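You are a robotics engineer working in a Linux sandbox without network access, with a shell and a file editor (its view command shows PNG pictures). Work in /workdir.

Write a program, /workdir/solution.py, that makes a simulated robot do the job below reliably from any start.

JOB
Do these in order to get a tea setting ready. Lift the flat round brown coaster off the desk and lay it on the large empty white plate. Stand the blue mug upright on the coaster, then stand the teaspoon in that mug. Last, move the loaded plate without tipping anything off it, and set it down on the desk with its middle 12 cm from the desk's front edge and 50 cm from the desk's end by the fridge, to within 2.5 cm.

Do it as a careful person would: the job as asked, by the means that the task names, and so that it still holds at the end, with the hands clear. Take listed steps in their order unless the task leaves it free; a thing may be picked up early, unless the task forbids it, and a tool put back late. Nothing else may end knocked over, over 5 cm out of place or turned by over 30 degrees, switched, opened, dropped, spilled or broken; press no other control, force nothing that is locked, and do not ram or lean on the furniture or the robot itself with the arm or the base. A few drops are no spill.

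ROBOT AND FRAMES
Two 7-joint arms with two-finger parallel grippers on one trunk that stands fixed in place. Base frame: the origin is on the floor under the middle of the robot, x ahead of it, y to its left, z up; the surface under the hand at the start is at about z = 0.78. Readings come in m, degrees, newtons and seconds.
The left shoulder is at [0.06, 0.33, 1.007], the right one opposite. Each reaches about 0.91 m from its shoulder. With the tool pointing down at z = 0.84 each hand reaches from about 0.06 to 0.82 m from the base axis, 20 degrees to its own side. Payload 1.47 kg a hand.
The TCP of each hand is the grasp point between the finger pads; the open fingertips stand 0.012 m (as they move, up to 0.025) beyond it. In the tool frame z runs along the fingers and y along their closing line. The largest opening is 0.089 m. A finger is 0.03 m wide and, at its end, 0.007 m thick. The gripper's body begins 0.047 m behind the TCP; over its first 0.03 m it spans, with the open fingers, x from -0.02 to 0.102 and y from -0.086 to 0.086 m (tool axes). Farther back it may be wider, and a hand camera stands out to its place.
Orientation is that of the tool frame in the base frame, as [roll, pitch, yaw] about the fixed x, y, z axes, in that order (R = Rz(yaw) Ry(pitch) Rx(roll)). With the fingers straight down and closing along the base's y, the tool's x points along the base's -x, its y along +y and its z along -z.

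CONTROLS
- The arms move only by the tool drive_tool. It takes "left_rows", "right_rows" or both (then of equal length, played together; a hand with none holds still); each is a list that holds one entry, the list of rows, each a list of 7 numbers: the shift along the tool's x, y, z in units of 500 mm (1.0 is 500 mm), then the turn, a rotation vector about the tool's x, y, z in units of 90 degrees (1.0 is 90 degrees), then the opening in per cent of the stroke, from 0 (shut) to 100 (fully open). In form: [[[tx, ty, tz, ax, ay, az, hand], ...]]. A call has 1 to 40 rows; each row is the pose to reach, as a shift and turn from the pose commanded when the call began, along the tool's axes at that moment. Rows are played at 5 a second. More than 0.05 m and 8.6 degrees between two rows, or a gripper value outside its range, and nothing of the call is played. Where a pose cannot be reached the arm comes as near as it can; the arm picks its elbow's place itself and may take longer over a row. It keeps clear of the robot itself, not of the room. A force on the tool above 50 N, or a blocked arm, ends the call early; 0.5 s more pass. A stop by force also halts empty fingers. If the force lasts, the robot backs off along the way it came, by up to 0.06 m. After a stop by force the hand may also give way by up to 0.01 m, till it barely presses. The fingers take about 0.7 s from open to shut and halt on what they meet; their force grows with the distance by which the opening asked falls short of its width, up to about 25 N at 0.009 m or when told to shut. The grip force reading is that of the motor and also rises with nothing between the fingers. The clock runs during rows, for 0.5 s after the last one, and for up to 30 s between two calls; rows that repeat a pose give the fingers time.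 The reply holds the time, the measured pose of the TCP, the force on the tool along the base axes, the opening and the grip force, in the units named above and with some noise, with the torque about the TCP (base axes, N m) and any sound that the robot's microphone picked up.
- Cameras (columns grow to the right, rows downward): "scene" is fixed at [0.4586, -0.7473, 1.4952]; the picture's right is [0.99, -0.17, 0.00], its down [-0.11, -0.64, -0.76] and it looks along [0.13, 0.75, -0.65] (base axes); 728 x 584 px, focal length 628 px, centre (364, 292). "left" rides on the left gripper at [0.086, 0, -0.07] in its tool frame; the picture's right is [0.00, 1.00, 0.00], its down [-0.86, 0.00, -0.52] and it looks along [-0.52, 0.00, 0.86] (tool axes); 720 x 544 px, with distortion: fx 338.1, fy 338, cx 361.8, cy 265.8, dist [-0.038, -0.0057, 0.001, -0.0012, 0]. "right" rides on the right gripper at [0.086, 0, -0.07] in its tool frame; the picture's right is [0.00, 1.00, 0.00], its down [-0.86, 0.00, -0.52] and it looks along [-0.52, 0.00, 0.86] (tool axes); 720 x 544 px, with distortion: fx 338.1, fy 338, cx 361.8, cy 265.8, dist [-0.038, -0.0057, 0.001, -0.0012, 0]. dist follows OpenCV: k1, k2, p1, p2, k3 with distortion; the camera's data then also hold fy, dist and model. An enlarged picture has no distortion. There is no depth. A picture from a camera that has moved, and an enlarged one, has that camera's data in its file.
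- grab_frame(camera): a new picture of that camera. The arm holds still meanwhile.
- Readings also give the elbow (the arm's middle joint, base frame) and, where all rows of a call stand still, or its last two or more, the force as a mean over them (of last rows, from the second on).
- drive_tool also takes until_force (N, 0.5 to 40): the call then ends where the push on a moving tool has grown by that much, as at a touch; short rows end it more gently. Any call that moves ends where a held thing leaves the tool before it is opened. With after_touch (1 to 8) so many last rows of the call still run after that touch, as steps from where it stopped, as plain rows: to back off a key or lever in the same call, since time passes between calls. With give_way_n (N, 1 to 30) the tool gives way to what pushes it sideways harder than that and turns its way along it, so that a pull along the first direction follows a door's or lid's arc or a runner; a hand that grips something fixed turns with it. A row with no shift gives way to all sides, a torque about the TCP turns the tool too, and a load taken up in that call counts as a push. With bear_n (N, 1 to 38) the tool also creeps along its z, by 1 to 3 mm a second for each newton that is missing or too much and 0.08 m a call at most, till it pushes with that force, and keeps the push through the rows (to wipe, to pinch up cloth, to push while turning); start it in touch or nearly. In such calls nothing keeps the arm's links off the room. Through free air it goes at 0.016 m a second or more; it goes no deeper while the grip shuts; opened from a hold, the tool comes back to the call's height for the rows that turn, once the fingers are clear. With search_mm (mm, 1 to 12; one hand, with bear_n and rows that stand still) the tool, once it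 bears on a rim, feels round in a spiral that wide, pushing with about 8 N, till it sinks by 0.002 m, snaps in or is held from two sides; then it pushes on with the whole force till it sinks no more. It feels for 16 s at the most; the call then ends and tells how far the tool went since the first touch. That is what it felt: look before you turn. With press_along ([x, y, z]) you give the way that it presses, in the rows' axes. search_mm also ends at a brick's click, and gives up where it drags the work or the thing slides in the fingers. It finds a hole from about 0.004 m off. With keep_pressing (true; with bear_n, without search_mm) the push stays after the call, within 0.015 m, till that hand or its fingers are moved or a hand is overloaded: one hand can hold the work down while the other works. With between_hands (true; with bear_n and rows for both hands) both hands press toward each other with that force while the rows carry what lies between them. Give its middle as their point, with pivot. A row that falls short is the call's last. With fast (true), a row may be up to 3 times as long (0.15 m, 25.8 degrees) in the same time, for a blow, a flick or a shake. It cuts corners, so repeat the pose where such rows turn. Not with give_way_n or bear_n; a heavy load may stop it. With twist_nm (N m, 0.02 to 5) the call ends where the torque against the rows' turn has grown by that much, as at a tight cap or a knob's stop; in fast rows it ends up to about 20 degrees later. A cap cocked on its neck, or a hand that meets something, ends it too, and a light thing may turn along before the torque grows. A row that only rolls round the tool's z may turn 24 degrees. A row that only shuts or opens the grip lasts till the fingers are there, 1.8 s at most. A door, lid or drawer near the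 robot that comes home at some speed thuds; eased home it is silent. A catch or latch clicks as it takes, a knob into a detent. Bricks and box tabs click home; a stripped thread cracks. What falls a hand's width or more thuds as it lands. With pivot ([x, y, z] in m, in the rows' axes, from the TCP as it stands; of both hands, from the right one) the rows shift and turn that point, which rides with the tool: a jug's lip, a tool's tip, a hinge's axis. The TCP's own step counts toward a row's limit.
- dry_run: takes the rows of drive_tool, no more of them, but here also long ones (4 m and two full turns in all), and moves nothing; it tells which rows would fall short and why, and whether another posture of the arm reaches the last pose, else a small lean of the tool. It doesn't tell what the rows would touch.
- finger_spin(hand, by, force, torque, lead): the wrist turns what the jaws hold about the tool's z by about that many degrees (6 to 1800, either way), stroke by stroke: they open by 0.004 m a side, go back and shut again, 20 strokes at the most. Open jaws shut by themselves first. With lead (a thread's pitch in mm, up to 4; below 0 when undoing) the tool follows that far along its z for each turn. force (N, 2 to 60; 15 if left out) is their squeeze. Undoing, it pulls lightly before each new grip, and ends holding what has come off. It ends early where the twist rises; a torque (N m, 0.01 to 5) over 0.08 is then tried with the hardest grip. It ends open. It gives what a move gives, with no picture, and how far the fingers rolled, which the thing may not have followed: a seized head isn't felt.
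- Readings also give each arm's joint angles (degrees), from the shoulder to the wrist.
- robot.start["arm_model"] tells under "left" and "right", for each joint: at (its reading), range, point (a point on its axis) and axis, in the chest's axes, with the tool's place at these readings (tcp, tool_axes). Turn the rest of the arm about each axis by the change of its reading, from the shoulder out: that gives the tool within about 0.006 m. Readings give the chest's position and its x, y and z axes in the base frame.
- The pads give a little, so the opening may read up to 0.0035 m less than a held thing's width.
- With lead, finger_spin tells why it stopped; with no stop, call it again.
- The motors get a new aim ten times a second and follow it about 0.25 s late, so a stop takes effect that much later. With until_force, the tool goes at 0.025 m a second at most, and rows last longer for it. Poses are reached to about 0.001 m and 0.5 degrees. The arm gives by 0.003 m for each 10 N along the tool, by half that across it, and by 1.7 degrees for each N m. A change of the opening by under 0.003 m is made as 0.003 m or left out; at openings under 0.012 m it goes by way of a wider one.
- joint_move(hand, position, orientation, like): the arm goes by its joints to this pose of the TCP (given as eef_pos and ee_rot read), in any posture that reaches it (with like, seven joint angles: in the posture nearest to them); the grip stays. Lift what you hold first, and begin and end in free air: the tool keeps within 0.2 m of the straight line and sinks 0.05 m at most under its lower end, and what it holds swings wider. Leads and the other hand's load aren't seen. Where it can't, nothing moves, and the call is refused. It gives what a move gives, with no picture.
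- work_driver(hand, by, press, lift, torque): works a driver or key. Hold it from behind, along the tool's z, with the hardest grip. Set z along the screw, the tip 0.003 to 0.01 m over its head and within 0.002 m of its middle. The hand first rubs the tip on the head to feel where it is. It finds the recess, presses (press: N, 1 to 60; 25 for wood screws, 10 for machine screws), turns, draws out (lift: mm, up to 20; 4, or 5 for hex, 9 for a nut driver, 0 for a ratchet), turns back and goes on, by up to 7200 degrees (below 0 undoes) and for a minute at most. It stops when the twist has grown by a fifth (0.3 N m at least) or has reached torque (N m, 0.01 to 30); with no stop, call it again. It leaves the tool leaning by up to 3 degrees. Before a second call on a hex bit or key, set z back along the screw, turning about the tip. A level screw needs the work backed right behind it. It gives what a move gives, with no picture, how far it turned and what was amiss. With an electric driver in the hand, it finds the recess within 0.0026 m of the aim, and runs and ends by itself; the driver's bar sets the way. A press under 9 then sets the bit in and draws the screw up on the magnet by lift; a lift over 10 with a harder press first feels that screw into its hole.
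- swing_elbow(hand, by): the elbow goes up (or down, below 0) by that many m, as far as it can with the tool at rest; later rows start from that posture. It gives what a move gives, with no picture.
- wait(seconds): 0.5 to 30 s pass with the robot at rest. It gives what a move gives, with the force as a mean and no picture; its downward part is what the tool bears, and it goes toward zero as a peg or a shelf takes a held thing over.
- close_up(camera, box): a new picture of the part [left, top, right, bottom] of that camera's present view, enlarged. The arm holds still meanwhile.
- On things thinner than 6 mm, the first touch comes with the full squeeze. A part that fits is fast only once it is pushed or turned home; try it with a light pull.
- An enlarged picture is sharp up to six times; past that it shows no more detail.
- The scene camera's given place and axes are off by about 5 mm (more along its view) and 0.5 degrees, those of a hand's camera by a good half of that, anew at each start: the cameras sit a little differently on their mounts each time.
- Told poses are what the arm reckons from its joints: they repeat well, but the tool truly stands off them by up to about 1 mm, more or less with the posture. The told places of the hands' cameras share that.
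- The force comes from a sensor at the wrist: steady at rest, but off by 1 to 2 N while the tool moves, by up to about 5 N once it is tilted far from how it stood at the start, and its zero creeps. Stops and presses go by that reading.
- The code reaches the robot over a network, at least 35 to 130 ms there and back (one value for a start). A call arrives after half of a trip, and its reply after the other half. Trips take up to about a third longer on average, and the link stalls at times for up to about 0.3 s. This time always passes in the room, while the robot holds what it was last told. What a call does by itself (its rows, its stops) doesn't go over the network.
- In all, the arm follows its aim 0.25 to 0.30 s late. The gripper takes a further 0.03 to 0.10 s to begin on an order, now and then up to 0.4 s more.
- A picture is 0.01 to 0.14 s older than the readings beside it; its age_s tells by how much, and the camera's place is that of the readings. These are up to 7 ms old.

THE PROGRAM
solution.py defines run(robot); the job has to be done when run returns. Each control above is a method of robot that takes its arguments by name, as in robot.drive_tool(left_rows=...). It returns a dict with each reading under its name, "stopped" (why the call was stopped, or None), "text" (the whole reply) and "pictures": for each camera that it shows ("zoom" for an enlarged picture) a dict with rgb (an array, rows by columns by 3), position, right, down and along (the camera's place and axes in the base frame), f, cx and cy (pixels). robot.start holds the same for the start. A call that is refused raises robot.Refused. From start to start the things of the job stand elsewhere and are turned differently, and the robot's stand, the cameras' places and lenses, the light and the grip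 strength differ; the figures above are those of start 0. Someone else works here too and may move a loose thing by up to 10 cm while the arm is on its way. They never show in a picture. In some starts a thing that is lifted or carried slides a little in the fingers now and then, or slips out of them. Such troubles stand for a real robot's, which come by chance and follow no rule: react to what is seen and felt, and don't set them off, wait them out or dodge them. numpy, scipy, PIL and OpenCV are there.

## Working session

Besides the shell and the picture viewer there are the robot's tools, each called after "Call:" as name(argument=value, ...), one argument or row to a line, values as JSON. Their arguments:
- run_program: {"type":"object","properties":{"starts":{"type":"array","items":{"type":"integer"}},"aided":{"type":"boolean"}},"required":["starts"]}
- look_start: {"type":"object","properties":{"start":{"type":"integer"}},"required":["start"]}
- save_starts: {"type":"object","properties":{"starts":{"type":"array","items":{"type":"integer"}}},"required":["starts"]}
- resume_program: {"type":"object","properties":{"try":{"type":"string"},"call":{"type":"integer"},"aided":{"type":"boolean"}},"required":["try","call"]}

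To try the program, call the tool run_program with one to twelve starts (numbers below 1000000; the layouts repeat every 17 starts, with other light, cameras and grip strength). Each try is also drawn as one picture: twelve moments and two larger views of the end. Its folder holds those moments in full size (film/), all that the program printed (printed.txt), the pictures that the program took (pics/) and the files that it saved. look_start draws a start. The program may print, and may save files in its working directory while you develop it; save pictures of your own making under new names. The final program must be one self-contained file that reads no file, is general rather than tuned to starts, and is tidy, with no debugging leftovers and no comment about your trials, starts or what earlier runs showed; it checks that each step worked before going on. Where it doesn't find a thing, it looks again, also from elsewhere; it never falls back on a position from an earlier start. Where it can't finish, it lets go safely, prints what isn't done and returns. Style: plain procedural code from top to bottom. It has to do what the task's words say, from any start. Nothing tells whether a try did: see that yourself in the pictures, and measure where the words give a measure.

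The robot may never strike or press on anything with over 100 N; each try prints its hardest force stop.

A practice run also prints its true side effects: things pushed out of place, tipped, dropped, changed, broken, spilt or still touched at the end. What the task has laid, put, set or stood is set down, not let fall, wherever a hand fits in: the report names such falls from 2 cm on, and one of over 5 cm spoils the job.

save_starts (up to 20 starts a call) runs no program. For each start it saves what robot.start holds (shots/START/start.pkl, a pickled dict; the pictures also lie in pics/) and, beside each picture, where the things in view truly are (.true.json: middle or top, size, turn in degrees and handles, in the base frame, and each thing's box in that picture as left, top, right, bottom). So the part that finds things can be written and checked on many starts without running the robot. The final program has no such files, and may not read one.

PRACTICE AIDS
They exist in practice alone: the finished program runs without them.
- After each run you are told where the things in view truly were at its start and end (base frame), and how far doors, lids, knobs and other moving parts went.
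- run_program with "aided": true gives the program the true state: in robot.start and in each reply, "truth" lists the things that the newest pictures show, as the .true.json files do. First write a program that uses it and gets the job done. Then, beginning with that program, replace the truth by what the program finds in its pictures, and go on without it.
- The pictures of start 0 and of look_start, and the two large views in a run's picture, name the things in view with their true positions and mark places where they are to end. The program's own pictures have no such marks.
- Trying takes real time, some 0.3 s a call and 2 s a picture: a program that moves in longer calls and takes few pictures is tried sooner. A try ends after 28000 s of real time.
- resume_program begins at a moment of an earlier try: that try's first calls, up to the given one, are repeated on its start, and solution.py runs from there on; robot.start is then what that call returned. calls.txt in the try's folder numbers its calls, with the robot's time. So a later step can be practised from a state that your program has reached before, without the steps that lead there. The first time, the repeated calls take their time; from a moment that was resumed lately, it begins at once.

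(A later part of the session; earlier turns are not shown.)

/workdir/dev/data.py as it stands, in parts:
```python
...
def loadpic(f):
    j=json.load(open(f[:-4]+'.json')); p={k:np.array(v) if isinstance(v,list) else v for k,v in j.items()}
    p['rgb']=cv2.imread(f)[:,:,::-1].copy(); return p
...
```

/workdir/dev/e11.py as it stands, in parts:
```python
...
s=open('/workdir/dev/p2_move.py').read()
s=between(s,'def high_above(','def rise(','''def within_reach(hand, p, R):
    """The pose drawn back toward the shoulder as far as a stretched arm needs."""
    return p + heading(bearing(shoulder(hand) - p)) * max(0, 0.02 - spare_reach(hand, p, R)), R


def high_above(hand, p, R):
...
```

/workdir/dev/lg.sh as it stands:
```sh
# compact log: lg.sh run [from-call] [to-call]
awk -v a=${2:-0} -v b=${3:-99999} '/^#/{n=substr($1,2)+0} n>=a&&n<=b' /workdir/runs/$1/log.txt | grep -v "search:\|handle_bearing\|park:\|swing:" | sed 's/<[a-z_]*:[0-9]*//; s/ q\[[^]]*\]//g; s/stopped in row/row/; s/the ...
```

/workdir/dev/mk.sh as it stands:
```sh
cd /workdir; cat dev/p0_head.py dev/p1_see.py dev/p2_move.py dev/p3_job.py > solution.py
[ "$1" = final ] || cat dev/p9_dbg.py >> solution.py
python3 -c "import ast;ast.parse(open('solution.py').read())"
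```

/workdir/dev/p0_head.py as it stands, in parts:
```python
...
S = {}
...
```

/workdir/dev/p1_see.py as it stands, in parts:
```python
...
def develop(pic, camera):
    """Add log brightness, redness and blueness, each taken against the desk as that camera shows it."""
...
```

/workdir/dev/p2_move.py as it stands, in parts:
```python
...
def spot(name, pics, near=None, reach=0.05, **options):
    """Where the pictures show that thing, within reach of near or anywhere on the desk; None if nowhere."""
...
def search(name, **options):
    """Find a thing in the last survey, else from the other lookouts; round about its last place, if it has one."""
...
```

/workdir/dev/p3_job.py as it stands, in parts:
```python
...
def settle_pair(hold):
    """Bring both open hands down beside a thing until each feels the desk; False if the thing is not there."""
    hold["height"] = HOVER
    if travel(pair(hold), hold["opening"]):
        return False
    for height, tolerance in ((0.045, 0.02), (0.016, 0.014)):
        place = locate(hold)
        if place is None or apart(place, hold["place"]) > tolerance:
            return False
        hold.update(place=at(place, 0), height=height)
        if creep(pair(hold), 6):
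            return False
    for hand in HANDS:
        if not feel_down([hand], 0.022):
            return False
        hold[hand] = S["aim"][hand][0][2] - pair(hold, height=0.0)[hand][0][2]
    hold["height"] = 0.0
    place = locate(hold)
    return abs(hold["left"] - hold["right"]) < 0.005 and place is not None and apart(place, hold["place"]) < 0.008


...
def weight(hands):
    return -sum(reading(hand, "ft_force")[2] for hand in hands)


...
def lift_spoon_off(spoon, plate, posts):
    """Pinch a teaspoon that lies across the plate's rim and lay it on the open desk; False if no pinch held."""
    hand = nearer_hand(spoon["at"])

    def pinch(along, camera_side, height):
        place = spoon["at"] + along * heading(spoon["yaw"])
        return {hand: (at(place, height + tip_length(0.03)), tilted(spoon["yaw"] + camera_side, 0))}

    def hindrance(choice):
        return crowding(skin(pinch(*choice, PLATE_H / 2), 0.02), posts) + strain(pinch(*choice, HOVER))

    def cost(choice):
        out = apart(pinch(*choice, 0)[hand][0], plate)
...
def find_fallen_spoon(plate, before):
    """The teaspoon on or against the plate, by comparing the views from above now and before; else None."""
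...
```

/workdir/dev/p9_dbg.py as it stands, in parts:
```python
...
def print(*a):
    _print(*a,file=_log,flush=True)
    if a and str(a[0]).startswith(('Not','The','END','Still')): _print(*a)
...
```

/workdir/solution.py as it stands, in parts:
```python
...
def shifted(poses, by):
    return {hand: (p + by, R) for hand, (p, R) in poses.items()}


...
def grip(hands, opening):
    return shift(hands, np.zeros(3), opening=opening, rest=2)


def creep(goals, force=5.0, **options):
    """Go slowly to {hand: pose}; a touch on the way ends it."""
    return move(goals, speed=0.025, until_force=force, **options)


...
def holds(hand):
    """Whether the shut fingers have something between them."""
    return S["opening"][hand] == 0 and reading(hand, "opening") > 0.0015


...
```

Call:
run_program(
  starts=[5014,523,5001,5005,600,601,602,603,604,605,606,607],
  aided=true,
)

```text
start 5014: the program ran to its end; ended at 236 s after 168 calls; force stops 0; side effects: none; picture: runs/053_start5014/film.png
truly, at the start (base frame, m): coaster middle [0.427, 0.333, 0.783], turned -41.0 degrees; side plate middle [0.544, -0.013, 0.79], turned 99.0 degrees; mug middle [0.758, 0.024, 0.827], turned 15.0 degrees; teaspoon middle [0.591, -0.285, 0.787], turned 113.0 degrees; desk top fridge end top [0.69, 0.21, 0.78], turned -90.0 degrees
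truly, at the end (base frame, m): coaster middle [0.462, 0.122, 0.789], turned -41.0 degrees; side plate middle [0.463, 0.123, 0.79], turned 99.0 degrees; mug middle [0.483, 0.127, 0.84], turned 4.0 degrees; teaspoon middle [0.469, 0.151, 0.864], turned -95.0 degrees; desk top fridge end top [0.69, 0.21, 0.78], turned -90.0 degrees; green rag middle [0.453, 0.509, 0.787], its own corners [[0.347, 0.581, 0.783], [0.349, 0.566, 0.79], [0.526, 0.6, 0.79], [0.525, 0.603, 0.783]], 53% lying open; lid middle [0.73, -0.55, 0.978], turned -82.0 degrees; plum drink bottle middle [0.73, -0.55, 0.881], turned -82.0 degrees
truly, parts that move: chair seat turns from 0 (shut) to 360 (open) degrees: 0 at the start, 0 to 0 on the way, 0 at the end; wide desk drawer slides from 0 (shut) to 340 (open) mm: 0 at the start, 0 to 0 on the way, 0 at the end; surface cleaner bottle trigger turns from 0 (shut) to 20 (open) degrees: -0 at the start, -0 to -0 on the way, -0 at the end
The tea setting is ready.
END calls 168 t 235.6

start 523: the program ran to its end; ended at 273 s after 180 calls; force stops 0; side effects: none; picture: runs/053_start523/film.png
truly, at the start (base frame, m): coaster middle [0.423, 0.014, 0.783], turned -85.0 degrees; side plate middle [0.706, -0.049, 0.79], turned 10.0 degrees; mug middle [0.594, 0.198, 0.827], turned 5.0 degrees; teaspoon middle [0.487, -0.458, 0.787], turned 78.0 degrees; desk top fridge end top [0.69, 0.21, 0.78], turned -90.0 degrees
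truly, at the end (base frame, m): coaster middle [0.462, 0.127, 0.789], turned -65.0 degrees; side plate middle [0.462, 0.121, 0.79], turned 30.0 degrees; mug middle [0.484, 0.133, 0.84], turned 8.0 degrees; teaspoon middle [0.467, 0.152, 0.862], turned -86.0 degrees; desk top fridge end top [0.69, 0.21, 0.78], turned -90.0 degrees; green rag middle [0.453, 0.509, 0.787], its own corners [[0.347, 0.581, 0.783], [0.349, 0.566, 0.79], [0.526, 0.6, 0.79], [0.525, 0.603, 0.783]], 53% lying open; lid middle [0.73, -0.55, 0.978], turned -82.0 degrees; plum drink bottle middle [0.73, -0.55, 0.881], turned -82.0 degrees
truly, parts that move: chair seat turns from 0 (shut) to 360 (open) degrees: 0 at the start, 0 to 0 on the way, 0 at the end
The tea setting is ready.
END calls 180 t 272.7

start 5001: the program ran to its end; ended at 274 s after 187 calls; force stops 0; side effects: none; picture: runs/053_start5001/film.png
truly, at the start (base frame, m): coaster middle [0.495, 0.188, 0.783], turned -59.0 degrees; side plate middle [0.585, -0.082, 0.79], turned -171.0 degrees; mug middle [0.824, 0.156, 0.827], turned -13.0 degrees; teaspoon middle [0.65, -0.508, 0.787], turned -8.0 degrees; desk top fridge end top [0.69, 0.16, 0.78], turned -90.0 degrees
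truly, at the end (base frame, m): coaster middle [0.465, 0.07, 0.789], turned -50.0 degrees; side plate middle [0.464, 0.07, 0.79], turned -165.0 degrees; mug middle [0.481, 0.062, 0.84], turned -27.0 degrees; teaspoon middle [0.47, 0.094, 0.864], turned -101.0 degrees; desk top fridge end top [0.69, 0.16, 0.78], turned -90.0 degrees; green rag middle [0.453, 0.459, 0.787], its own corners [[0.347, 0.531, 0.783], [0.349, 0.516, 0.79], [0.526, 0.55, 0.79], [0.525, 0.553, 0.783]], 53% lying open; lid middle [0.73, -0.6, 0.978], turned -82.0 degrees
truly, parts that move: wide desk drawer slides from 0 (shut) to 340 (open) mm: 0 at the start, 0 to 0 on the way, 0 at the end; chair seat turns from 0 (shut) to 360 (open) degrees: 0 at the start, 0 to 0 on the way, 0 at the end; top desk drawer slides from 0 (shut) to 340 (open) mm: 0 at the start, 0 to 0 on the way, 0 at the end; surface cleaner bottle trigger turns from 0 (shut) to 20 (open) degrees: -0 at the start, -0 to -0 on the way, -0 at the end; middle desk drawer slides from 0 (shut) to 340 (open) mm: 0 at the start, 0 to 0 on the way, 0 at the end
The tea setting is ready.
END calls 187 t 273.9

start 5005: the program ran to its end; ended at 376 s after 239 calls; force stops 0; side effects: none; picture: runs/053_start5005/film.png
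truly, at the start (base frame, m): coaster middle [0.673, 0.167, 0.783], turned 167.0 degrees; side plate middle [0.795, -0.017, 0.79], turned -179.0 degrees; mug middle [0.934, 0.175, 0.827], turned 90.0 degrees; teaspoon middle [0.492, -0.273, 0.787], turned 41.0 degrees; desk top fridge end top [0.74, 0.26, 0.78], turned -90.0 degrees
truly, at the end (base frame, m): coaster middle [0.508, 0.169, 0.789], turned -157.0 degrees; side plate middle [0.508, 0.17, 0.79], turned -154.0 degrees; mug middle [0.517, 0.182, 0.84], turned 56.0 degrees; teaspoon middle [0.504, 0.195, 0.866], turned -76.0 degrees; desk top fridge end top [0.74, 0.26, 0.78], turned -90.0 degrees; green rag middle [0.503, 0.559, 0.787], its own corners [[0.397, 0.631, 0.783], [0.399, 0.616, 0.79], [0.576, 0.65, 0.79], [0.575, 0.653, 0.783]], 53% lying open; lid middle [0.78, -0.5, 0.978], turned -82.0 degrees
truly, parts that move: wide desk drawer slides from 0 (shut) to 340 (open) mm: 0 at the start, 0 to 0 on the way, 0 at the end; chair seat turns from 0 (shut) to 360 (open) degrees: 0 at the start, 0 to 0 on the way, 0 at the end; top desk drawer slides from 0 (shut) to 340 (open) mm: 0 at the start, 0 to 0 on the way, 0 at the end
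The tea setting is ready.
END calls 239 t 375.8

start 600: the program ran to its end; ended at 328 s after 213 calls; force stops 0; side effects: none; picture: runs/053_start600/film.png
truly, at the start (base frame, m): coaster middle [0.575, 0.21, 0.783], turned 61.0 degrees; side plate middle [0.576, -0.081, 0.79], turned 2.0 degrees; mug middle [0.803, 0.191, 0.827], turned -158.0 degrees; teaspoon middle [0.445, -0.272, 0.787], turned 31.0 degrees; desk top fridge end top [0.69, 0.21, 0.78], turned -90.0 degrees; green rag middle [0.453, 0.509, 0.787], its own corners [[0.347, 0.581, 0.783], [0.349, 0.566, 0.79], [0.526, 0.6, 0.79], [0.525, 0.603, 0.783]], 53% lying open
truly, at the end (base frame, m): coaster middle [0.462, 0.121, 0.789], turned 61.0 degrees; side plate middle [0.461, 0.119, 0.79], turned 2.0 degrees; mug middle [0.446, 0.125, 0.84], turned 174.0 degrees; teaspoon middle [0.471, 0.142, 0.862], turned -103.0 degrees; desk top fridge end top [0.69, 0.21, 0.78], turned -90.0 degrees; green rag middle [0.453, 0.509, 0.787], its own corners [[0.347, 0.581, 0.783], [0.349, 0.566, 0.79], [0.526, 0.6, 0.79], [0.525, 0.603, 0.783]], 53% lying open; plum drink bottle middle [0.73, -0.55, 0.881], turned -82.0 degrees
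truly, parts that move: chair seat turns from 0 (shut) to 360 (open) degrees: 0 at the start, 0 to 0 on the way, 0 at the end; top desk drawer slides from 0 (shut) to 340 (open) mm: 0 at the start, 0 to 0 on the way, 0 at the end; middle desk drawer slides from 0 (shut) to 340 (open) mm: 0 at the start, 0 to 0 on the way, 0 at the end
The tea setting is ready.
END calls 213 t 328.2

start 601: the program ran to its end; ended at 234 s after 169 calls; force stops 0; side effects: none; picture: runs/053_start601/film.png
truly, at the start (base frame, m): coaster middle [0.486, 0.264, 0.783], turned 139.0 degrees; side plate middle [0.608, -0.02, 0.79], turned 6.0 degrees; mug middle [0.79, 0.223, 0.827], turned 42.0 degrees; teaspoon middle [0.597, -0.197, 0.787], turned 165.0 degrees; desk top fridge end top [0.69, 0.26, 0.78], turned -90.0 degrees
truly, at the end (base frame, m): coaster middle [0.463, 0.174, 0.789], turned 153.0 degrees; side plate middle [0.462, 0.175, 0.79], turned 21.0 degrees; mug middle [0.476, 0.189, 0.84], turned 34.0 degrees; teaspoon middle [0.461, 0.201, 0.863], turned -84.0 degrees; desk top fridge end top [0.69, 0.26, 0.78], turned -90.0 degrees; lid middle [0.73, -0.5, 0.978], turned -82.0 degrees; green rag middle [0.453, 0.559, 0.787], its own corners [[0.346, 0.631, 0.783], [0.349, 0.616, 0.79], [0.526, 0.65, 0.79], [0.525, 0.653, 0.783]], 53% lying open; plum drink bottle middle [0.73, -0.5, 0.881], turned -82.0 degrees
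truly, parts that move: wide desk drawer slides from 0 (shut) to 340 (open) mm: 0 at the start, 0 to 0 on the way, 0 at the end; chair seat turns from 0 (shut) to 360 (open) degrees: 0 at the start, 0 to 0 on the way, 0 at the end; top desk drawer slides from 0 (shut) to 340 (open) mm: 0 at the start, 0 to 0 on the way, 0 at the end; surface cleaner bottle trigger turns from 0 (shut) to 20 (open) degrees: -0 at the start, -0 to -0 on the way, -0 at the end; middle desk drawer slides from 0 (shut) to 340 (open) mm: 0 at the start, 0 to 0 on the way, 0 at the end
The tea setting is ready.
END calls 169 t 234.0

start 602: the program ran to its end; ended at 317 s after 203 calls; force stops 0; side effects: none; picture: runs/053_start602/film.png
truly, at the start (base frame, m): coaster middle [0.673, 0.167, 0.783], turned 167.0 degrees; side plate middle [0.795, -0.017, 0.79], turned -179.0 degrees; mug middle [0.934, 0.175, 0.827], turned 90.0 degrees; teaspoon middle [0.492, -0.273, 0.787], turned 41.0 degrees; desk top fridge end top [0.74, 0.26, 0.78], turned -90.0 degrees
truly, at the end (base frame, m): coaster middle [0.512, 0.172, 0.789], turned -158.0 degrees; side plate middle [0.51, 0.17, 0.79], turned -159.0 degrees; mug middle [0.524, 0.191, 0.84], turned 59.0 degrees; teaspoon middle [0.515, 0.196, 0.862], turned -94.0 degrees; desk top fridge end top [0.74, 0.26, 0.78], turned -90.0 degrees; green rag middle [0.503, 0.559, 0.787], its own corners [[0.397, 0.631, 0.783], [0.399, 0.616, 0.79], [0.576, 0.65, 0.79], [0.575, 0.653, 0.783]], 53% lying open; lid middle [0.78, -0.5, 0.978], turned -82.0 degrees
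truly, parts that move: wide desk drawer slides from 0 (shut) to 340 (open) mm: 0 at the start, 0 to 0 on the way, 0 at the end; chair seat turns from 0 (shut) to 360 (open) degrees: 0 at the start, 0 to 0 on the way, 0 at the end; top desk drawer slides from 0 (shut) to 340 (open) mm: 0 at the start, 0 to 0 on the way, 0 at the end
The tea setting is ready.
END calls 203 t 316.6

start 603: the program ran to its end; ended at 271 s after 183 calls; force stops 0; side effects: none; picture: runs/053_start603/film.png
truly, at the start (base frame, m): coaster middle [0.463, 0.182, 0.783], turned -155.0 degrees; side plate middle [0.622, -0.034, 0.79], turned -95.0 degrees; mug middle [0.929, 0.256, 0.827], turned -152.0 degrees; teaspoon middle [0.437, -0.323, 0.787], turned -170.0 degrees; desk top fridge end top [0.69, 0.21, 0.78], turned -90.0 degrees; green rag middle [0.453, 0.509, 0.787], its own corners [[0.347, 0.581, 0.783], [0.349, 0.566, 0.79], [0.526, 0.6, 0.79], [0.525, 0.603, 0.783]], 53% lying open
truly, at the end (base frame, m): coaster middle [0.464, 0.121, 0.789], turned -154.0 degrees; side plate middle [0.461, 0.121, 0.79], turned -95.0 degrees; mug middle [0.448, 0.124, 0.84], turned 162.0 degrees; teaspoon middle [0.467, 0.139, 0.862], turned -104.0 degrees; desk top fridge end top [0.69, 0.21, 0.78], turned -90.0 degrees; green rag middle [0.453, 0.509, 0.787], its own corners [[0.347, 0.581, 0.783], [0.349, 0.566, 0.79], [0.526, 0.6, 0.79], [0.525, 0.603, 0.783]], 53% lying open; plum drink bottle middle [0.73, -0.55, 0.881], turned -82.0 degrees
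truly, parts that move: wide desk drawer slides from 0 (shut) to 340 (open) mm: 0 at the start, 0 to 0 on the way, 0 at the end; chair seat turns from 0 (shut) to 360 (open) degrees: 0 at the start, 0 to 0 on the way, 0 at the end
The tea setting is ready.
END calls 183 t 271.4

start 604: the program ran to its end; ended at 240 s after 167 calls; force stops 0; side effects: none; picture: runs/053_start604/film.png
truly, at the start (base frame, m): coaster middle [0.635, 0.304, 0.783], turned -149.0 degrees; side plate middle [0.536, -0.048, 0.79], turned 1.0 degrees; mug middle [0.744, 0.145, 0.827], turned 88.0 degrees; teaspoon middle [0.398, -0.308, 0.787], turned -127.0 degrees; desk top fridge end top [0.69, 0.21, 0.78], turned -90.0 degrees; green rag middle [0.453, 0.509, 0.787], its own corners [[0.347, 0.581, 0.783], [0.349, 0.566, 0.79], [0.526, 0.6, 0.79], [0.525, 0.603, 0.783]], 53% lying open
truly, at the end (base frame, m): coaster middle [0.459, 0.123, 0.789], turned -149.0 degrees; side plate middle [0.46, 0.122, 0.79], turned 0.0 degrees; mug middle [0.476, 0.128, 0.84], turned 33.0 degrees; teaspoon middle [0.465, 0.137, 0.862], turned -98.0 degrees; desk top fridge end top [0.69, 0.21, 0.78], turned -90.0 degrees; green rag middle [0.453, 0.509, 0.787], its own corners [[0.347, 0.581, 0.783], [0.349, 0.566, 0.79], [0.526, 0.6, 0.79], [0.525, 0.603, 0.783]], 53% lying open; plum drink bottle middle [0.73, -0.55, 0.881], turned -82.0 degrees
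truly, parts that move: chair seat turns from 0 (shut) to 360 (open) degrees: 0 at the start, 0 to 0 on the way, 0 at the end
The tea setting is ready.
END calls 167 t 240.2

start 605: the program ran to its end; ended at 247 s after 166 calls; force stops 0; side effects: none; picture: runs/053_start605/film.png
truly, at the start (base frame, m): coaster middle [0.448, 0.234, 0.783], turned -124.0 degrees; side plate middle [0.519, -0.07, 0.79], turned -5.0 degrees; mug middle [0.829, 0.07, 0.827], turned -122.0 degrees; teaspoon middle [0.504, -0.436, 0.787], turned 25.0 degrees; desk top fridge end top [0.69, 0.21, 0.78], turned -90.0 degrees
truly, at the end (base frame, m): coaster middle [0.46, 0.114, 0.789], turned -122.0 degrees; side plate middle [0.459, 0.118, 0.79], turned -4.0 degrees; mug middle [0.456, 0.096, 0.84], turned -141.0 degrees; teaspoon middle [0.474, 0.125, 0.862], turned -101.0 degrees; desk top fridge end top [0.69, 0.21, 0.78], turned -90.0 degrees; green rag middle [0.453, 0.509, 0.787], its own corners [[0.347, 0.581, 0.783], [0.349, 0.566, 0.79], [0.526, 0.6, 0.79], [0.525, 0.603, 0.783]], 53% lying open; lid middle [0.73, -0.55, 0.978], turned -82.0 degrees; plum drink bottle middle [0.73, -0.55, 0.881], turned -82.0 degrees
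truly, parts that move: chair seat turns from 0 (shut) to 360 (open) degrees: 0 at the start, 0 to 0 on the way, 0 at the end
The tea setting is ready.
END calls 166 t 247.2

start 606: the program ran to its end; ended at 273 s after 183 calls; force stops 0; side effects: none; picture: runs/053_start606/film.png
truly, at the start (base frame, m): coaster middle [0.44, 0.109, 0.783], turned 8.0 degrees; side plate middle [0.676, 0.11, 0.79], turned 95.0 degrees; mug middle [0.642, 0.345, 0.827], turned -128.0 degrees; teaspoon middle [0.548, -0.374, 0.787], turned -175.0 degrees; desk top fridge end top [0.69, 0.21, 0.78], turned -90.0 degrees; green rag middle [0.453, 0.509, 0.787], its own corners [[0.347, 0.581, 0.783], [0.349, 0.566, 0.79], [0.526, 0.6, 0.79], [0.525, 0.603, 0.783]], 53% lying open
truly, at the end (base frame, m): coaster middle [0.463, 0.123, 0.789], turned 9.0 degrees; side plate middle [0.461, 0.123, 0.79], turned 95.0 degrees; mug middle [0.449, 0.113, 0.84], turned -149.0 degrees; teaspoon middle [0.467, 0.142, 0.862], turned -94.0 degrees; desk top fridge end top [0.69, 0.21, 0.78], turned -90.0 degrees; green rag middle [0.453, 0.509, 0.787], its own corners [[0.347, 0.581, 0.783], [0.349, 0.566, 0.79], [0.526, 0.6, 0.79], [0.525, 0.603, 0.783]], 53% lying open; lid middle [0.73, -0.55, 0.978], turned -82.0 degrees; plum drink bottle middle [0.73, -0.55, 0.881], turned -82.0 degrees
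truly, parts that move: wide desk drawer slides from 0 (shut) to 340 (open) mm: 0 at the start, 0 to 0 on the way, 0 at the end; chair seat turns from 0 (shut) to 360 (open) degrees: 0 at the start, 0 to 0 on the way, 0 at the end; top desk drawer slides from 0 (shut) to 340 (open) mm: 0 at the start, 0 to 0 on the way, 0 at the end
The tea setting is ready.
END calls 183 t 272.9

start 607: the program ran to its end; ended at 245 s after 165 calls; force stops 0; side effects: none; picture: runs/053_start607/film.png
truly, at the start (base frame, m): coaster middle [0.431, 0.072, 0.783], turned -150.0 degrees; side plate middle [0.736, -0.041, 0.79], turned 82.0 degrees; mug middle [0.665, 0.273, 0.827], turned -1.0 degrees; teaspoon middle [0.414, -0.153, 0.787], turned -134.0 degrees; desk top fridge end top [0.69, 0.26, 0.78], turned -90.0 degrees; green rag middle [0.453, 0.559, 0.787], its own corners [[0.346, 0.631, 0.783], [0.349, 0.616, 0.79], [0.526, 0.65, 0.79], [0.525, 0.653, 0.783]], 53% lying open; wide desk drawer middle [0.552, 0.274, 0.67], slid to 0.0 (shut 0.0, open 0.34)
truly, at the end (base frame, m): coaster middle [0.458, 0.17, 0.789], turned -126.0 degrees; side plate middle [0.459, 0.169, 0.79], turned 106.0 degrees; mug middle [0.477, 0.17, 0.84], turned 1.0 degrees; teaspoon middle [0.456, 0.188, 0.862], turned -85.0 degrees; desk top fridge end top [0.69, 0.26, 0.78], turned -90.0 degrees; lid middle [0.73, -0.5, 0.978], turned -82.0 degrees; green rag middle [0.453, 0.559, 0.787], its own corners [[0.346, 0.631, 0.783], [0.349, 0.616, 0.79], [0.526, 0.65, 0.79], [0.525, 0.653, 0.783]], 53% lying open; plum drink bottle middle [0.73, -0.5, 0.881], turned -82.0 degrees
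truly, parts that move: wide desk drawer slides from 0 (shut) to 340 (open) mm: 0 at the start, 0 to 0 on the way, 0 at the end; top desk drawer slides from 0 (shut) to 340 (open) mm: 0 at the start, 0 to 0 on the way, 0 at the end; chair seat turns from 0 (shut) to 360 (open) degrees: 0 at the start, 0 to 0 on the way, 0 at the end
The tea setting is ready.
END calls 165 t 245.2
```

```bash
cd /workdir && python3 dev/sum.py 053; grep -h "mount\|   goal" runs/053_*/log.txt | paste - - - | cut -c1-170; python3 - <<'E'
import re,glob,numpy as np,collections
for pre in ('04[67]','053'):
    E=collections.defaultdict(list)
    for f in glob.glob(f'/workdir/runs/{pre}_*/log.txt'):
        for l in open(f):
            m=re.search(r'see (.*?) (\w+):\d+\S* (\w+) #\d+ \[.*\] ([\d.]+) err \[(-?\d+) (-?\d+)\]',l)
            if m and m.group(2) not in('search','handle_bearing'): E[m.group(1)+'/'+m.group(2)].append([float(m.group(i)) for i in (5,6,4)])
    print(pre)
    for k,v in sorted(E.items()):
        v=np.array(v); print('  %-34s n%3d med %s rms %s score min %.2f'%(k,len(v),np.median(v[:,:2],0),v[:,:2].std(0).round(1),v[:,2].min()))
E
```

```text
053_start523 c2 m1 s1 p1 slide0 off c6 m5 streak 0.07 0.08 0.25 0.25 0.23 0.24
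053_start600 c1 m1 s3 p1 slide0 off c2 m4 streak 0.08 0.07 0.08 0.08 0.24 0.23 0.16 0.16
      #120 go_between  row 38 (right hand): the held thing left the too
      fallen teaspoon find_fallen_spoon:1306<stand_spoon:1321 r #130 NONE
053_start601 c1 m1 s1 p1 slide0 off c1 m5 streak 0.07 0.07 0.24 0.23 0.23 0.25
053_start602 c2 m2 s1 p1 slide0 off c3 m4 streak 0.07 0.06 0.28 0.26 0.29 0.28
053_start603 c1 m1 s2 p1 slide0 off c3 m4 streak 0.07 0.07 0.07 0.25 0.24 0.23 0.22
      teaspoon at hand take_spoon:1175<stand_spoon:1332 r #90 NONE
      fallen teaspoon find_fallen_spoon:1306<stand_spoon:1321 r #100 NONE
053_start604 c1 m1 s1 p1 slide0 off c1 m5 streak 0.08 0.08 0.28 0.24 0.19 0.19
053_start605 c1 m1 s1 p1 slide0 off c4 m13 streak 0.09 0.1 0.29 0.28 0.19 0.2
053_start606 c2 m1 s1 p1 slide0 off c2 m3 streak 0.08 0.08 0.26 0.27 0.24 0.2
      coaster locate:855<settle_pair:865 lr #23 [0.407 0.061] 0.40 err [6 14]
053_start607 c1 m1 s1 p1 slide0 off c1 m1 streak 0.07 0.07 0.28 0.3 0.3 0.3
053_start5001 c2 m1 s1 p1 slide0 off c0 m1 streak 0.08 0.08 0.26 0.25 0.21 0.21
      coaster locate:855<settle_pair:876 lr #28 NONE
053_start5005 c3 m2 s1 p1 slide1 off c1 m2 streak 0.06 0.07 0.24 0.23 0.21 0.22
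      coaster locate:855<settle_pair:876 lr #28 NONE
      #110 take_mug  row 7 (left hand): the held thing left the tool;
053_start5014 c1 m1 s1 p1 slide0 off c1 m4 streak 0.08 0.09 0.23 0.24 0.23 0.24
   mount left [0.9 0.1 -2.9] 0.79	   mount right [1.8 -2.1 2.8] 0.86	   goal [0.4640 0.0710] yaw -0.0 err [4 1]
   mount left [4.0 -2.8 1.4] 0.81	   mount right [1.8 -2.2 -1.6] 0.85	   goal [0.5080 0.1690] yaw -0.0 err [-2 -1]
   mount left [4.6 -2.9 -5.3] 0.76	   mount right [2.8 6.4 5.6] 0.87	   goal [0.4640 0.1230] yaw -0.0 err [4 3]
   mount left [-2.4 -2.1 5.1] 0.70	   mount right [-0.9 2.6 2.1] 0.77	   goal [0.4627 0.1218] yaw 0.5 err [3 2]
   mount left [3.5 0.2 0.5] 0.74	   mount right [-1.8 -0.2 2.9] 0.85	   goal [0.4627 0.1198] yaw 0.5 err [3 -0]
   mount left [4.1 0.8 -0.3] 0.79	   mount right [0.6 -0.7 3.6] 0.75	   goal [0.4620 0.1750] yaw -0.0 err [2 5]
   mount left [-2.0 0.7 9.5] 0.81	   mount right [0.2 2.1 4.4] 0.81	   goal [0.5120 0.1690] yaw -0.0 err [2 -1]
   mount left [2.2 1.6 -2.7] 0.78	   mount right [-2.2 -2.2 3.2] 0.82	   goal [0.4640 0.1210] yaw -0.0 err [4 1]
   mount left [2.5 -2.9 3.8] 0.76	   mount right [-0.7 -1.0 4.2] 0.84	   goal [0.4600 0.1210] yaw -0.0 err [-0 1]
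   mount left [-0.4 0.3 0.5] 0.81	   mount right [-2.2 3.3 2.2] 0.88	   goal [0.4600 0.1170] yaw -0.0 err [-0 -3]
   mount left [1.7 -0.0 -5.0] 0.69	   mount right [1.6 0.6 -1.0] 0.82	   goal [0.4620 0.1230] yaw -0.0 err [2 3]
   mount left [-0.2 -1.2 3.8] 0.80	   mount right [2.5 -2.6 -3.2] 0.81	   goal [0.4600 0.1690] yaw -0.0 err [0 -1]
04[67]
  coaster/locate                     n 86 med [2. 0.] rms [1.9 1.7] score min 0.77
  coaster/stand_mug                  n 30 med [-1.  0.] rms [2.1 2.7] score min 0.95
  fallen teaspoon/find_fallen_spoon  n  3 med [-1.  7.] rms [4.6 1.2] score min 0.69
  mug/carry_mug                      n 78 med [1. 0.] rms [4.1 4.1] score min 0.66
  mug/drift                          n 24 med [1.  2.5] rms [4.1 5.9] score min 0.60
  mug/find_standing_mug              n 25 med [1. 1.] rms [2.7 3.1] score min 0.66
  mug/insert_spoon                   n 30 med [0.5 1.5] rms [4.  5.2] score min 0.67
  mug/inspect_setting                n155 med [1. 1.] rms [2.6 2.8] score min 0.69
  mug/take_mug                       n119 med [2. 0.] rms [2.7 2.8] score min 0.69
  plate/carry_coaster                n 54 med [ 1. -1.] rms [2.1 2. ] score min 0.62
  plate/carry_mug                    n 29 med [-1.  1.] rms [3.4 4.5] score min 0.60
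  plate/drift                        n 78 med [0. 1.] rms [3.3 4.6] score min 0.55
  plate/inspect_setting              n155 med [1. 0.] rms [2.5 3. ] score min 0.51
  plate/locate                       n 24 med [ 1.  -0.5] rms [2.1 2. ] score min 0.44
  teaspoon at hand/take_spoon        n 63 med [1. 0.] rms [3.1 2.6] score min 0.67
053
  coaster/locate                     n 49 med [1. 0.] rms [1.3 2.2] score min 0.40
  coaster/slide                      n  1 med [0. 0.] rms [0. 0.] score min 1.00
  coaster/stand_mug                  n 14 med [1.  0.5] rms [2.1 2.1] score min 1.00
  fallen teaspoon/find_fallen_spoon  n  1 med [3. 9.] rms [0. 0.] score min 0.65
  mug/carry_mug                      n 36 med [1.  1.5] rms [1.5 1.9] score min 0.74
  mug/drift                          n 12 med [3.  0.5] rms [3.1 3.5] score min 0.66
  mug/find_standing_mug              n 12 med [2.5 1.5] rms [1.9 2. ] score min 0.67
  mug/insert_spoon                   n 13 med [1. 1.] rms [3.2 3.3] score min 0.68
  mug/inspect_setting                n 75 med [2. 1.] rms [1.3 1. ] score min 0.70
  mug/take_mug                       n 56 med [2.  0.5] rms [1.6 1.4] score min 0.80
  plate/carry_coaster                n 26 med [ 1. -1.] rms [0.6 1.2] score min 0.73
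  plate/carry_mug                    n 13 med [1. 2.] rms [1.4 2.2] score min 0.87
  plate/drift                        n 36 med [1.5 1. ] rms [1.4 2.6] score min 0.60
  plate/inspect_setting              n 75 med [1. 0.] rms [1.1 1.2] score min 0.74
  plate/locate                       n 12 med [1. 0.] rms [0.6 1. ] score min 0.48
  teaspoon at hand/take_spoon        n 29 med [1. 0.] rms [1.6 1.1] score min 0.65
```

```bash
cd /workdir && echo 605; W=150 sh dev/lg.sh 053_start605 56 80 | grep -v "see plate drift\|choose" ; echo 5005; W=150 sh dev/lg.sh 053_start5005 14 135 | grep "T \|NONE\|slide\|STOP.*held\|choose_way\|travel"; echo 600;  W=150 sh dev/lg.sh 053_start600 88 170 | grep "T \|NONE\|fallen\|STOP.*held\|travel"
```

```text
605
#56 t80 take_mug:1062 l p[0.8357 0.1226 0.9153] F[0.1 0.2 -2.8] o0.0088 
   see plate carry_mug:1076 r #57 [0.520 -0.071] 0.90 err [1 -1]
      T mug [0.663, -0.014, 0.861] -131.0 tilt 6 [0.806, 0.915]
#58 t84 carry_mug:1089 l p[0.6804 0.0341 0.9259] F[0.3 0.0 -3.0] o0.0072 
   see mug carry_mug:1091 l #59 [0.675 0.006] 0.78 err [-1 6]
      T mug [0.619, -0.036, 0.862] -134.0 tilt 6 [0.807, 0.916]
#61 t85 carry_mug:1089 l p[0.6387 0.0104 0.9267] F[0.5 0.3 -3.3] o0.0072 
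   see mug carry_mug:1091 l #62 [0.632 -0.017] 0.79 err [-0 5]
      T mug [0.512, -0.091, 0.862] -143.0 tilt 6 [0.807, 0.916]
#64 t88 carry_mug:1089 l p[0.5391 -0.0474 0.9265] F[0.7 0.0 -3.2] o0.0072 
   see mug carry_mug:1091 l #65 [0.527 -0.073] 0.75 err [-1 7]
      T mug [0.51, -0.091, 0.841] -143.0 tilt 5 [0.788, 0.895]
#67 t91 feel_down:573 l p[0.5384 -0.0472 0.9053] F[0.8 -0.2 -3.3] o0.0072 STOP row 13 (left hand): touch
      T mug [0.515, -0.093, 0.84] -141.0 tilt 0 [0.792, 0.887]
#68 t93 grip:563 l p[0.5389 -0.0479 0.9062] F[0.2 0.0 -0.2] o0.0356 
#69 t95 rise:596 l p[0.5384 -0.0476 1.0301] F[0.4 0.0 -0.4] o0.0356 
   see mug find_standing_mug:1109 lrs #74 [0.531 -0.083] 0.69 err [1 -2]
#76 t102 travel:622 r p[0.4873 -0.0905 1.0301] F[0.1 0.5 -0.5] o0.0888 
#78 t104 grip:563 r p[0.4873 -0.0905 1.0301] F[0.0 0.4 -0.4] o0.0000 
   see plate inspect_setting:1118 r #77 [0.520 -0.071] 0.78 err [1 -1]
   see mug inspect_setting:1118 r #77 [0.531 -0.080] 0.82 err [1 1]
5005
#18 t29 travel:622 l p[0.6757 0.2321 0.9329] F[0.0 0.2 0.2] o0.0247 r p[0.6646 0.0986 0.9333] F[0.1 0.1 0.4] o0.0247 
      T coaster [0.745, 0.149, 0.783] 168.0 tilt 0 [0.78, 0.786]
   see coaster locate:855 lr #28 NONE
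#38 t60 travel:622 l p[0.7281 0.2183 0.9329] F[0.3 0.0 0.5] o0.0252 r p[0.7093 0.0689 0.9327] F[-0.2 0.0 0.1] o0.0244 
   choose choose_way_to_room [-5.000000e-02  6.123234e-18  0.000000e+00]
#57 t89 travel:622 l p[0.7500 0.1464 0.9323] F[0.1 0.2 0.2] o0.0889 
   see coaster slide:796 l #58 [0.745 0.149] 1.00 err [0 -0]
#60 t97 slide:799 l p[0.7526 0.1460 0.8421] F[-0.1 0.0 0.0] o0.0000 
      T coaster [0.698, 0.149, 0.783] 168.0 tilt 0 [0.78, 0.786]
#62 t103 slide:800 l p[0.7002 0.1466 0.8132] F[2.8 0.1 6.3] o0.0000 
      T coaster [0.695, 0.149, 0.783] 168.0 tilt 0 [0.78, 0.786]
#71 t119 travel:622 l p[0.7039 0.2137 0.9324] F[-0.1 0.1 0.2] o0.0247 r p[0.6810 0.0824 0.9324] F[0.0 0.0 0.1] o0.0247 
      T coaster [0.696, 0.15, 0.817] 168.0 tilt 1 [0.813, 0.821]
      T coaster [0.795, -0.02, 0.824] 178.0 tilt 15 [0.807, 0.84]
      T coaster [0.796, -0.02, 0.793] 178.0 tilt 5 [0.786, 0.801]
      T coaster [0.795, -0.019, 0.789] 178.0 tilt 0 [0.786, 0.792]
#100 t162 travel:622 l p[0.8126 0.1821 0.9843] F[-0.4 0.5 0.4] o0.0364 
      T mug [0.935, 0.178, 0.828] 91.0 tilt 0 [0.78, 0.875]
      T mug [0.932, 0.176, 0.828] 88.0 tilt 1 [0.779, 0.876]
#110 t172 take_mug:1062 l p[0.9085 0.1332 0.9212] F[-0.4 0.3 0.6] o0.0000 STOP row 7 (left hand): the held thing left the tool; the commanded pose is 
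#119 t185 travel:622 l p[0.8109 0.1819 0.9845] F[-0.4 0.4 0.4] o0.0356 
      T mug [0.933, 0.178, 0.828] 88.0 tilt 0 [0.78, 0.876]
      T mug [0.925, 0.18, 0.862] 88.0 tilt 1 [0.813, 0.91]
      T mug [0.899, 0.133, 0.871] 73.0 tilt 2 [0.822, 0.921]
      T mug [0.873, 0.091, 0.871] 60.0 tilt 2 [0.822, 0.921]
      T mug [0.809, -0.009, 0.871] 32.0 tilt 2 [0.821, 0.92]
600
      T teaspoon [0.497, -0.288, 0.787] 29.0 tilt 13 [0.777, 0.798]
#104 t149 travel:622 r p[0.5444 -0.0964 1.0300] F[0.5 0.2 -0.2] o0.0883 
   see fallen teaspoon find_fallen_spoon:1306 r #105 [0.500 -0.279] 0.65 err [3 9] yaw -5
#109 t162 travel:622 r p[0.4785 -0.3008 0.9298] F[0.3 0.3 0.0] o0.0600 
      T teaspoon [0.497, -0.289, 0.817] 26.0 tilt 12 [0.807, 0.828]
      T teaspoon [0.51, -0.32, 0.813] 26.0 tilt 12 [0.802, 0.823]
      T teaspoon [0.512, -0.316, 0.787] -172.0 tilt 18 [0.776, 0.799]
#120 t186 go_between:1214 r p[0.5310 -0.3074 0.8302] F[0.5 -0.3 -0.2] o0.0000 STOP row 38 (right hand): the held thing left the tool; the commanded po
#129 t198 travel:622 r p[0.5436 -0.0970 1.0302] F[0.9 -0.3 -0.2] o0.0883 
   see fallen teaspoon find_fallen_spoon:1306 r #130 NONE
#134 t209 travel:622 r p[0.5381 -0.3138 0.9299] F[0.3 0.2 -0.2] o0.0600 
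      T teaspoon [0.511, -0.316, 0.817] -171.0 tilt 18 [0.806, 0.829]
      T teaspoon [0.508, -0.321, 0.812] -170.0 tilt 18 [0.8, 0.824]
      T teaspoon [0.515, -0.301, 0.88] -98.0 tilt 77 [0.809, 0.951]
      T teaspoon [0.552, -0.172, 0.977] -97.0 tilt 77 [0.906, 1.047]
      T teaspoon [0.583, -0.061, 0.977] -97.0 tilt 77 [0.906, 1.048]
      T teaspoon [0.582, -0.069, 0.866] -98.0 tilt 76 [0.795, 0.937]
      T teaspoon [0.585, -0.059, 0.862] -103.0 tilt 65 [0.795, 0.928]
#161 t258 travel:622 r p[0.5440 -0.0964 1.0305] F[0.5 0.1 -0.1] o0.0883 
#166 t263 travel:622 r p[0.5440 -0.0964 1.0306] F[0.6 -0.1 0.2] o0.0888 
```

```bash
cd /workdir && cat > dev/c6.py <<'E'
exec(open('/workdir/dev/p0_head.py').read()+open('/workdir/dev/p1_see.py').read()+open('/workdir/dev/p2_move.py').read()+open('/workdir/dev/p3_job.py').read()); exec(open('/workdir/dev/data.py').read())
d=pickle.load(open('/workdir/runs/053_start5014/dbg.pkl','rb'))
N=np.array([[0,1,0],[-0.8557,0,-0.5174],[-0.5174,0,0.8557]]).T
base=[r for r in d['pics'] if r['n']>10][0]['readings']
for cal in (0,1):
    S.clear(); S.update(d['S']); S['last']={'plate':np.array([0.544,-0.013,0.8])}
    if not cal: S['mount']={}
    def load(n,o):
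        pic=loadpic(f'/workdir/runs/049_start5014/pics/{n}_right.png'); R=np.array([pic['right'],pic['down'],pic['along']]).T@N.T
        p=pic['position']-R@(0.086,0,-0.07)-(0.0015,0.0003,-0.0018)
        S['readings']=dict(base,right_eef_pos=p,right_ee_rot=Rotation.from_matrix(R).as_euler('xyz',degrees=True),right_opening=o)
        return develop(pic,'right')
    def two(a,b):
        pic,shut=load(a,0.0887),load(b,0.0)
        return dict(pic,colour=np.where(pic['free'][...,None],pic['colour'],shut['colour']),free=pic['free']|shut['free'])
    before,now=two('400','402'),two('427','429'); S['from above']=[now]
    plate=spot('plate',[now],S['last']['plate'])['at']; before['plate']=spot('plate',[before],plate)['at']
    print(cal,plate,find_fallen_spoon(plate,before),spot('teaspoon',[now],plate,0.25))
    im=[np.clip(np.exp(p['colour'][...,0])*150*(0.5+0.5*(p['free']>0)),0,255).astype(np.uint8) for p in (before,now)]
cv2.imwrite('/workdir/dev/m.png',np.hstack(im))
E
python3 dev/c6.py
```

```text
0 [ 0.5366 -0.0084  0.799 ] {'at': array([ 0.5066, -0.1659,  0.795 ]), 'score': 0.8022497296333313, 'yaw': 276.0, 'camera': array([ 0.5456, -0.0056,  1.1325])} None
1 [ 0.5438 -0.012   0.799 ] {'at': array([ 0.5113, -0.167 ,  0.795 ]), 'score': 0.8296971321105957, 'yaw': 276.0, 'camera': array([ 0.55205162, -0.00827232,  1.13097885])} {'at': array([ 0.5088, -0.172 ,  0.787 ]), 'score': 0.7283928394317627, 'yaw': 276.0, 'camera': array([ 0.55205162, -0.00827232,  1.13097885])}
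```

View /workdir/dev/m.png

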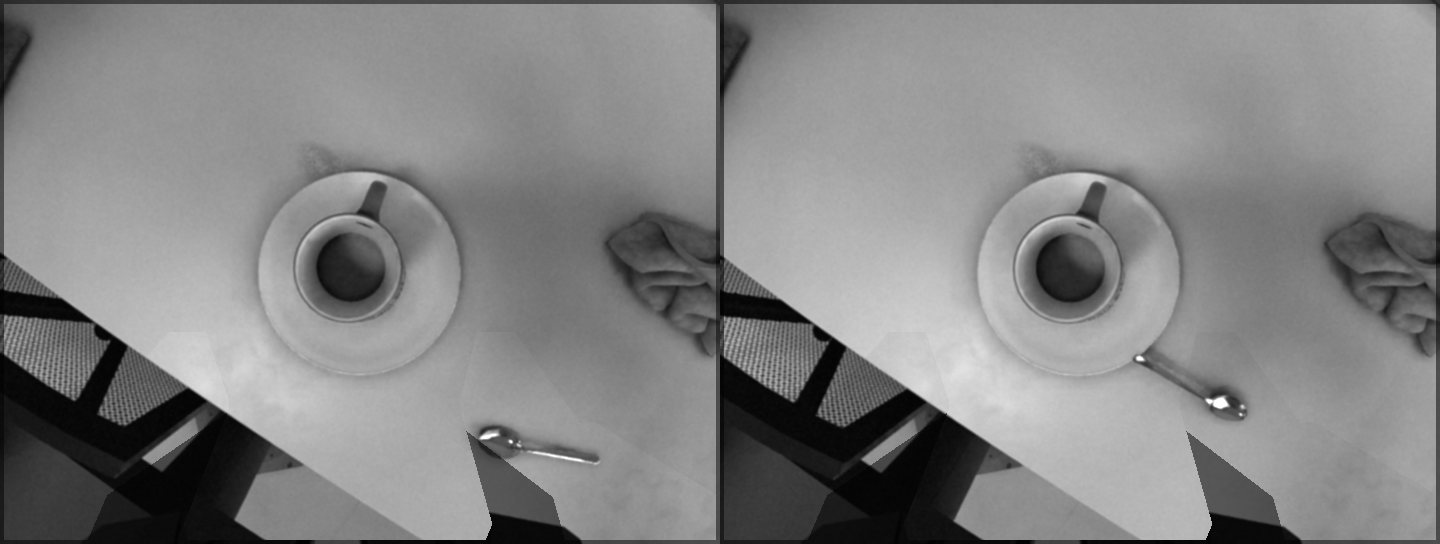

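```bash
cd /workdir && python3 - <<'E'
f='dev/p3_job.py'; s=open(f).read()
a='''        return False
    grip([hand], 0)
    if not holds(hand):
        return False
    if not creep(shifted('''
b='''        return False
    resting = weight([hand])
    for opening in (0.021, 0.012, 0):
        grip([hand], opening)
        if resting - weight([hand]) > 8:
            break
    if not holds(hand):
        return False
    if not creep(shifted('''
assert s.count(a)==1; s=s.replace(a,b)
a='''    """Pinch a teaspoon that lies across the plate's rim and lay it on the open desk; False if no pinch held."""'''
b='''    """Pinch a teaspoon that lies across the plate's rim and lay it on the open desk; False if no pinch held.

    The fingers shut in steps, and no farther once they ride up on something.
    """'''
assert s.count(a)==1; s=s.replace(a,b)
open(f,'w').write(s)
E
sh dev/mk.sh final; awk 'length>120' solution.py | wc -l; grep -c DEBUG solution.py; python3 -m pyflakes solution.py 2>&1 | head; grep -n "^def stand_mug" -A28 solution.py
```

```text
0
0
python3.13: No module named pyflakes
1125:def stand_mug():
1126-    off_middle = np.zeros(3)
1127-    for attempt in count():
1128-        plate = search("plate")["at"]
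1129-        top = find_standing_mug(plate)
1130-        if apart(top, plate) < 0.05:
1131-            below, mouth, _ = inspect_setting()
1132-            if apart(mouth, below + off_middle) < 0.014:
1133-                return
1134-        elif apart(top, plate) > PLATE_R:
1135-            coaster = spot("coaster", S["views"], plate, 0.035, base=PLATE_FLOOR)
1136-            off_middle = coaster["at"] - plate if coaster else off_middle
1137-        if attempt == ATTEMPTS:
1138-            raise GiveUp("the mug would not go onto the coaster")
1139-        target = plate + off_middle
1140-        handle = handle_bearing(top, S["views"])
1141-        hand = choose_mug_hold(top, handle, target)[0]
1142-        park([other(hand)])
1143-        taken = take_mug(hand, top, handle, target)
1144-        if taken:
1145-            carry_mug(hand, *taken, target)
1146-            S["last"]["mug"] = S["aim"][hand][0]
1147-        let_go(hand, MUG_OPENING)
1148-        survey()
1149-
1150-
1151-# ---------------------------------------------------------------- the teaspoon
1152-
1153-SPOON_OPENING, SPOON_GRIP, SPOON_TILT = 0.02, 0.045, 75.0
```

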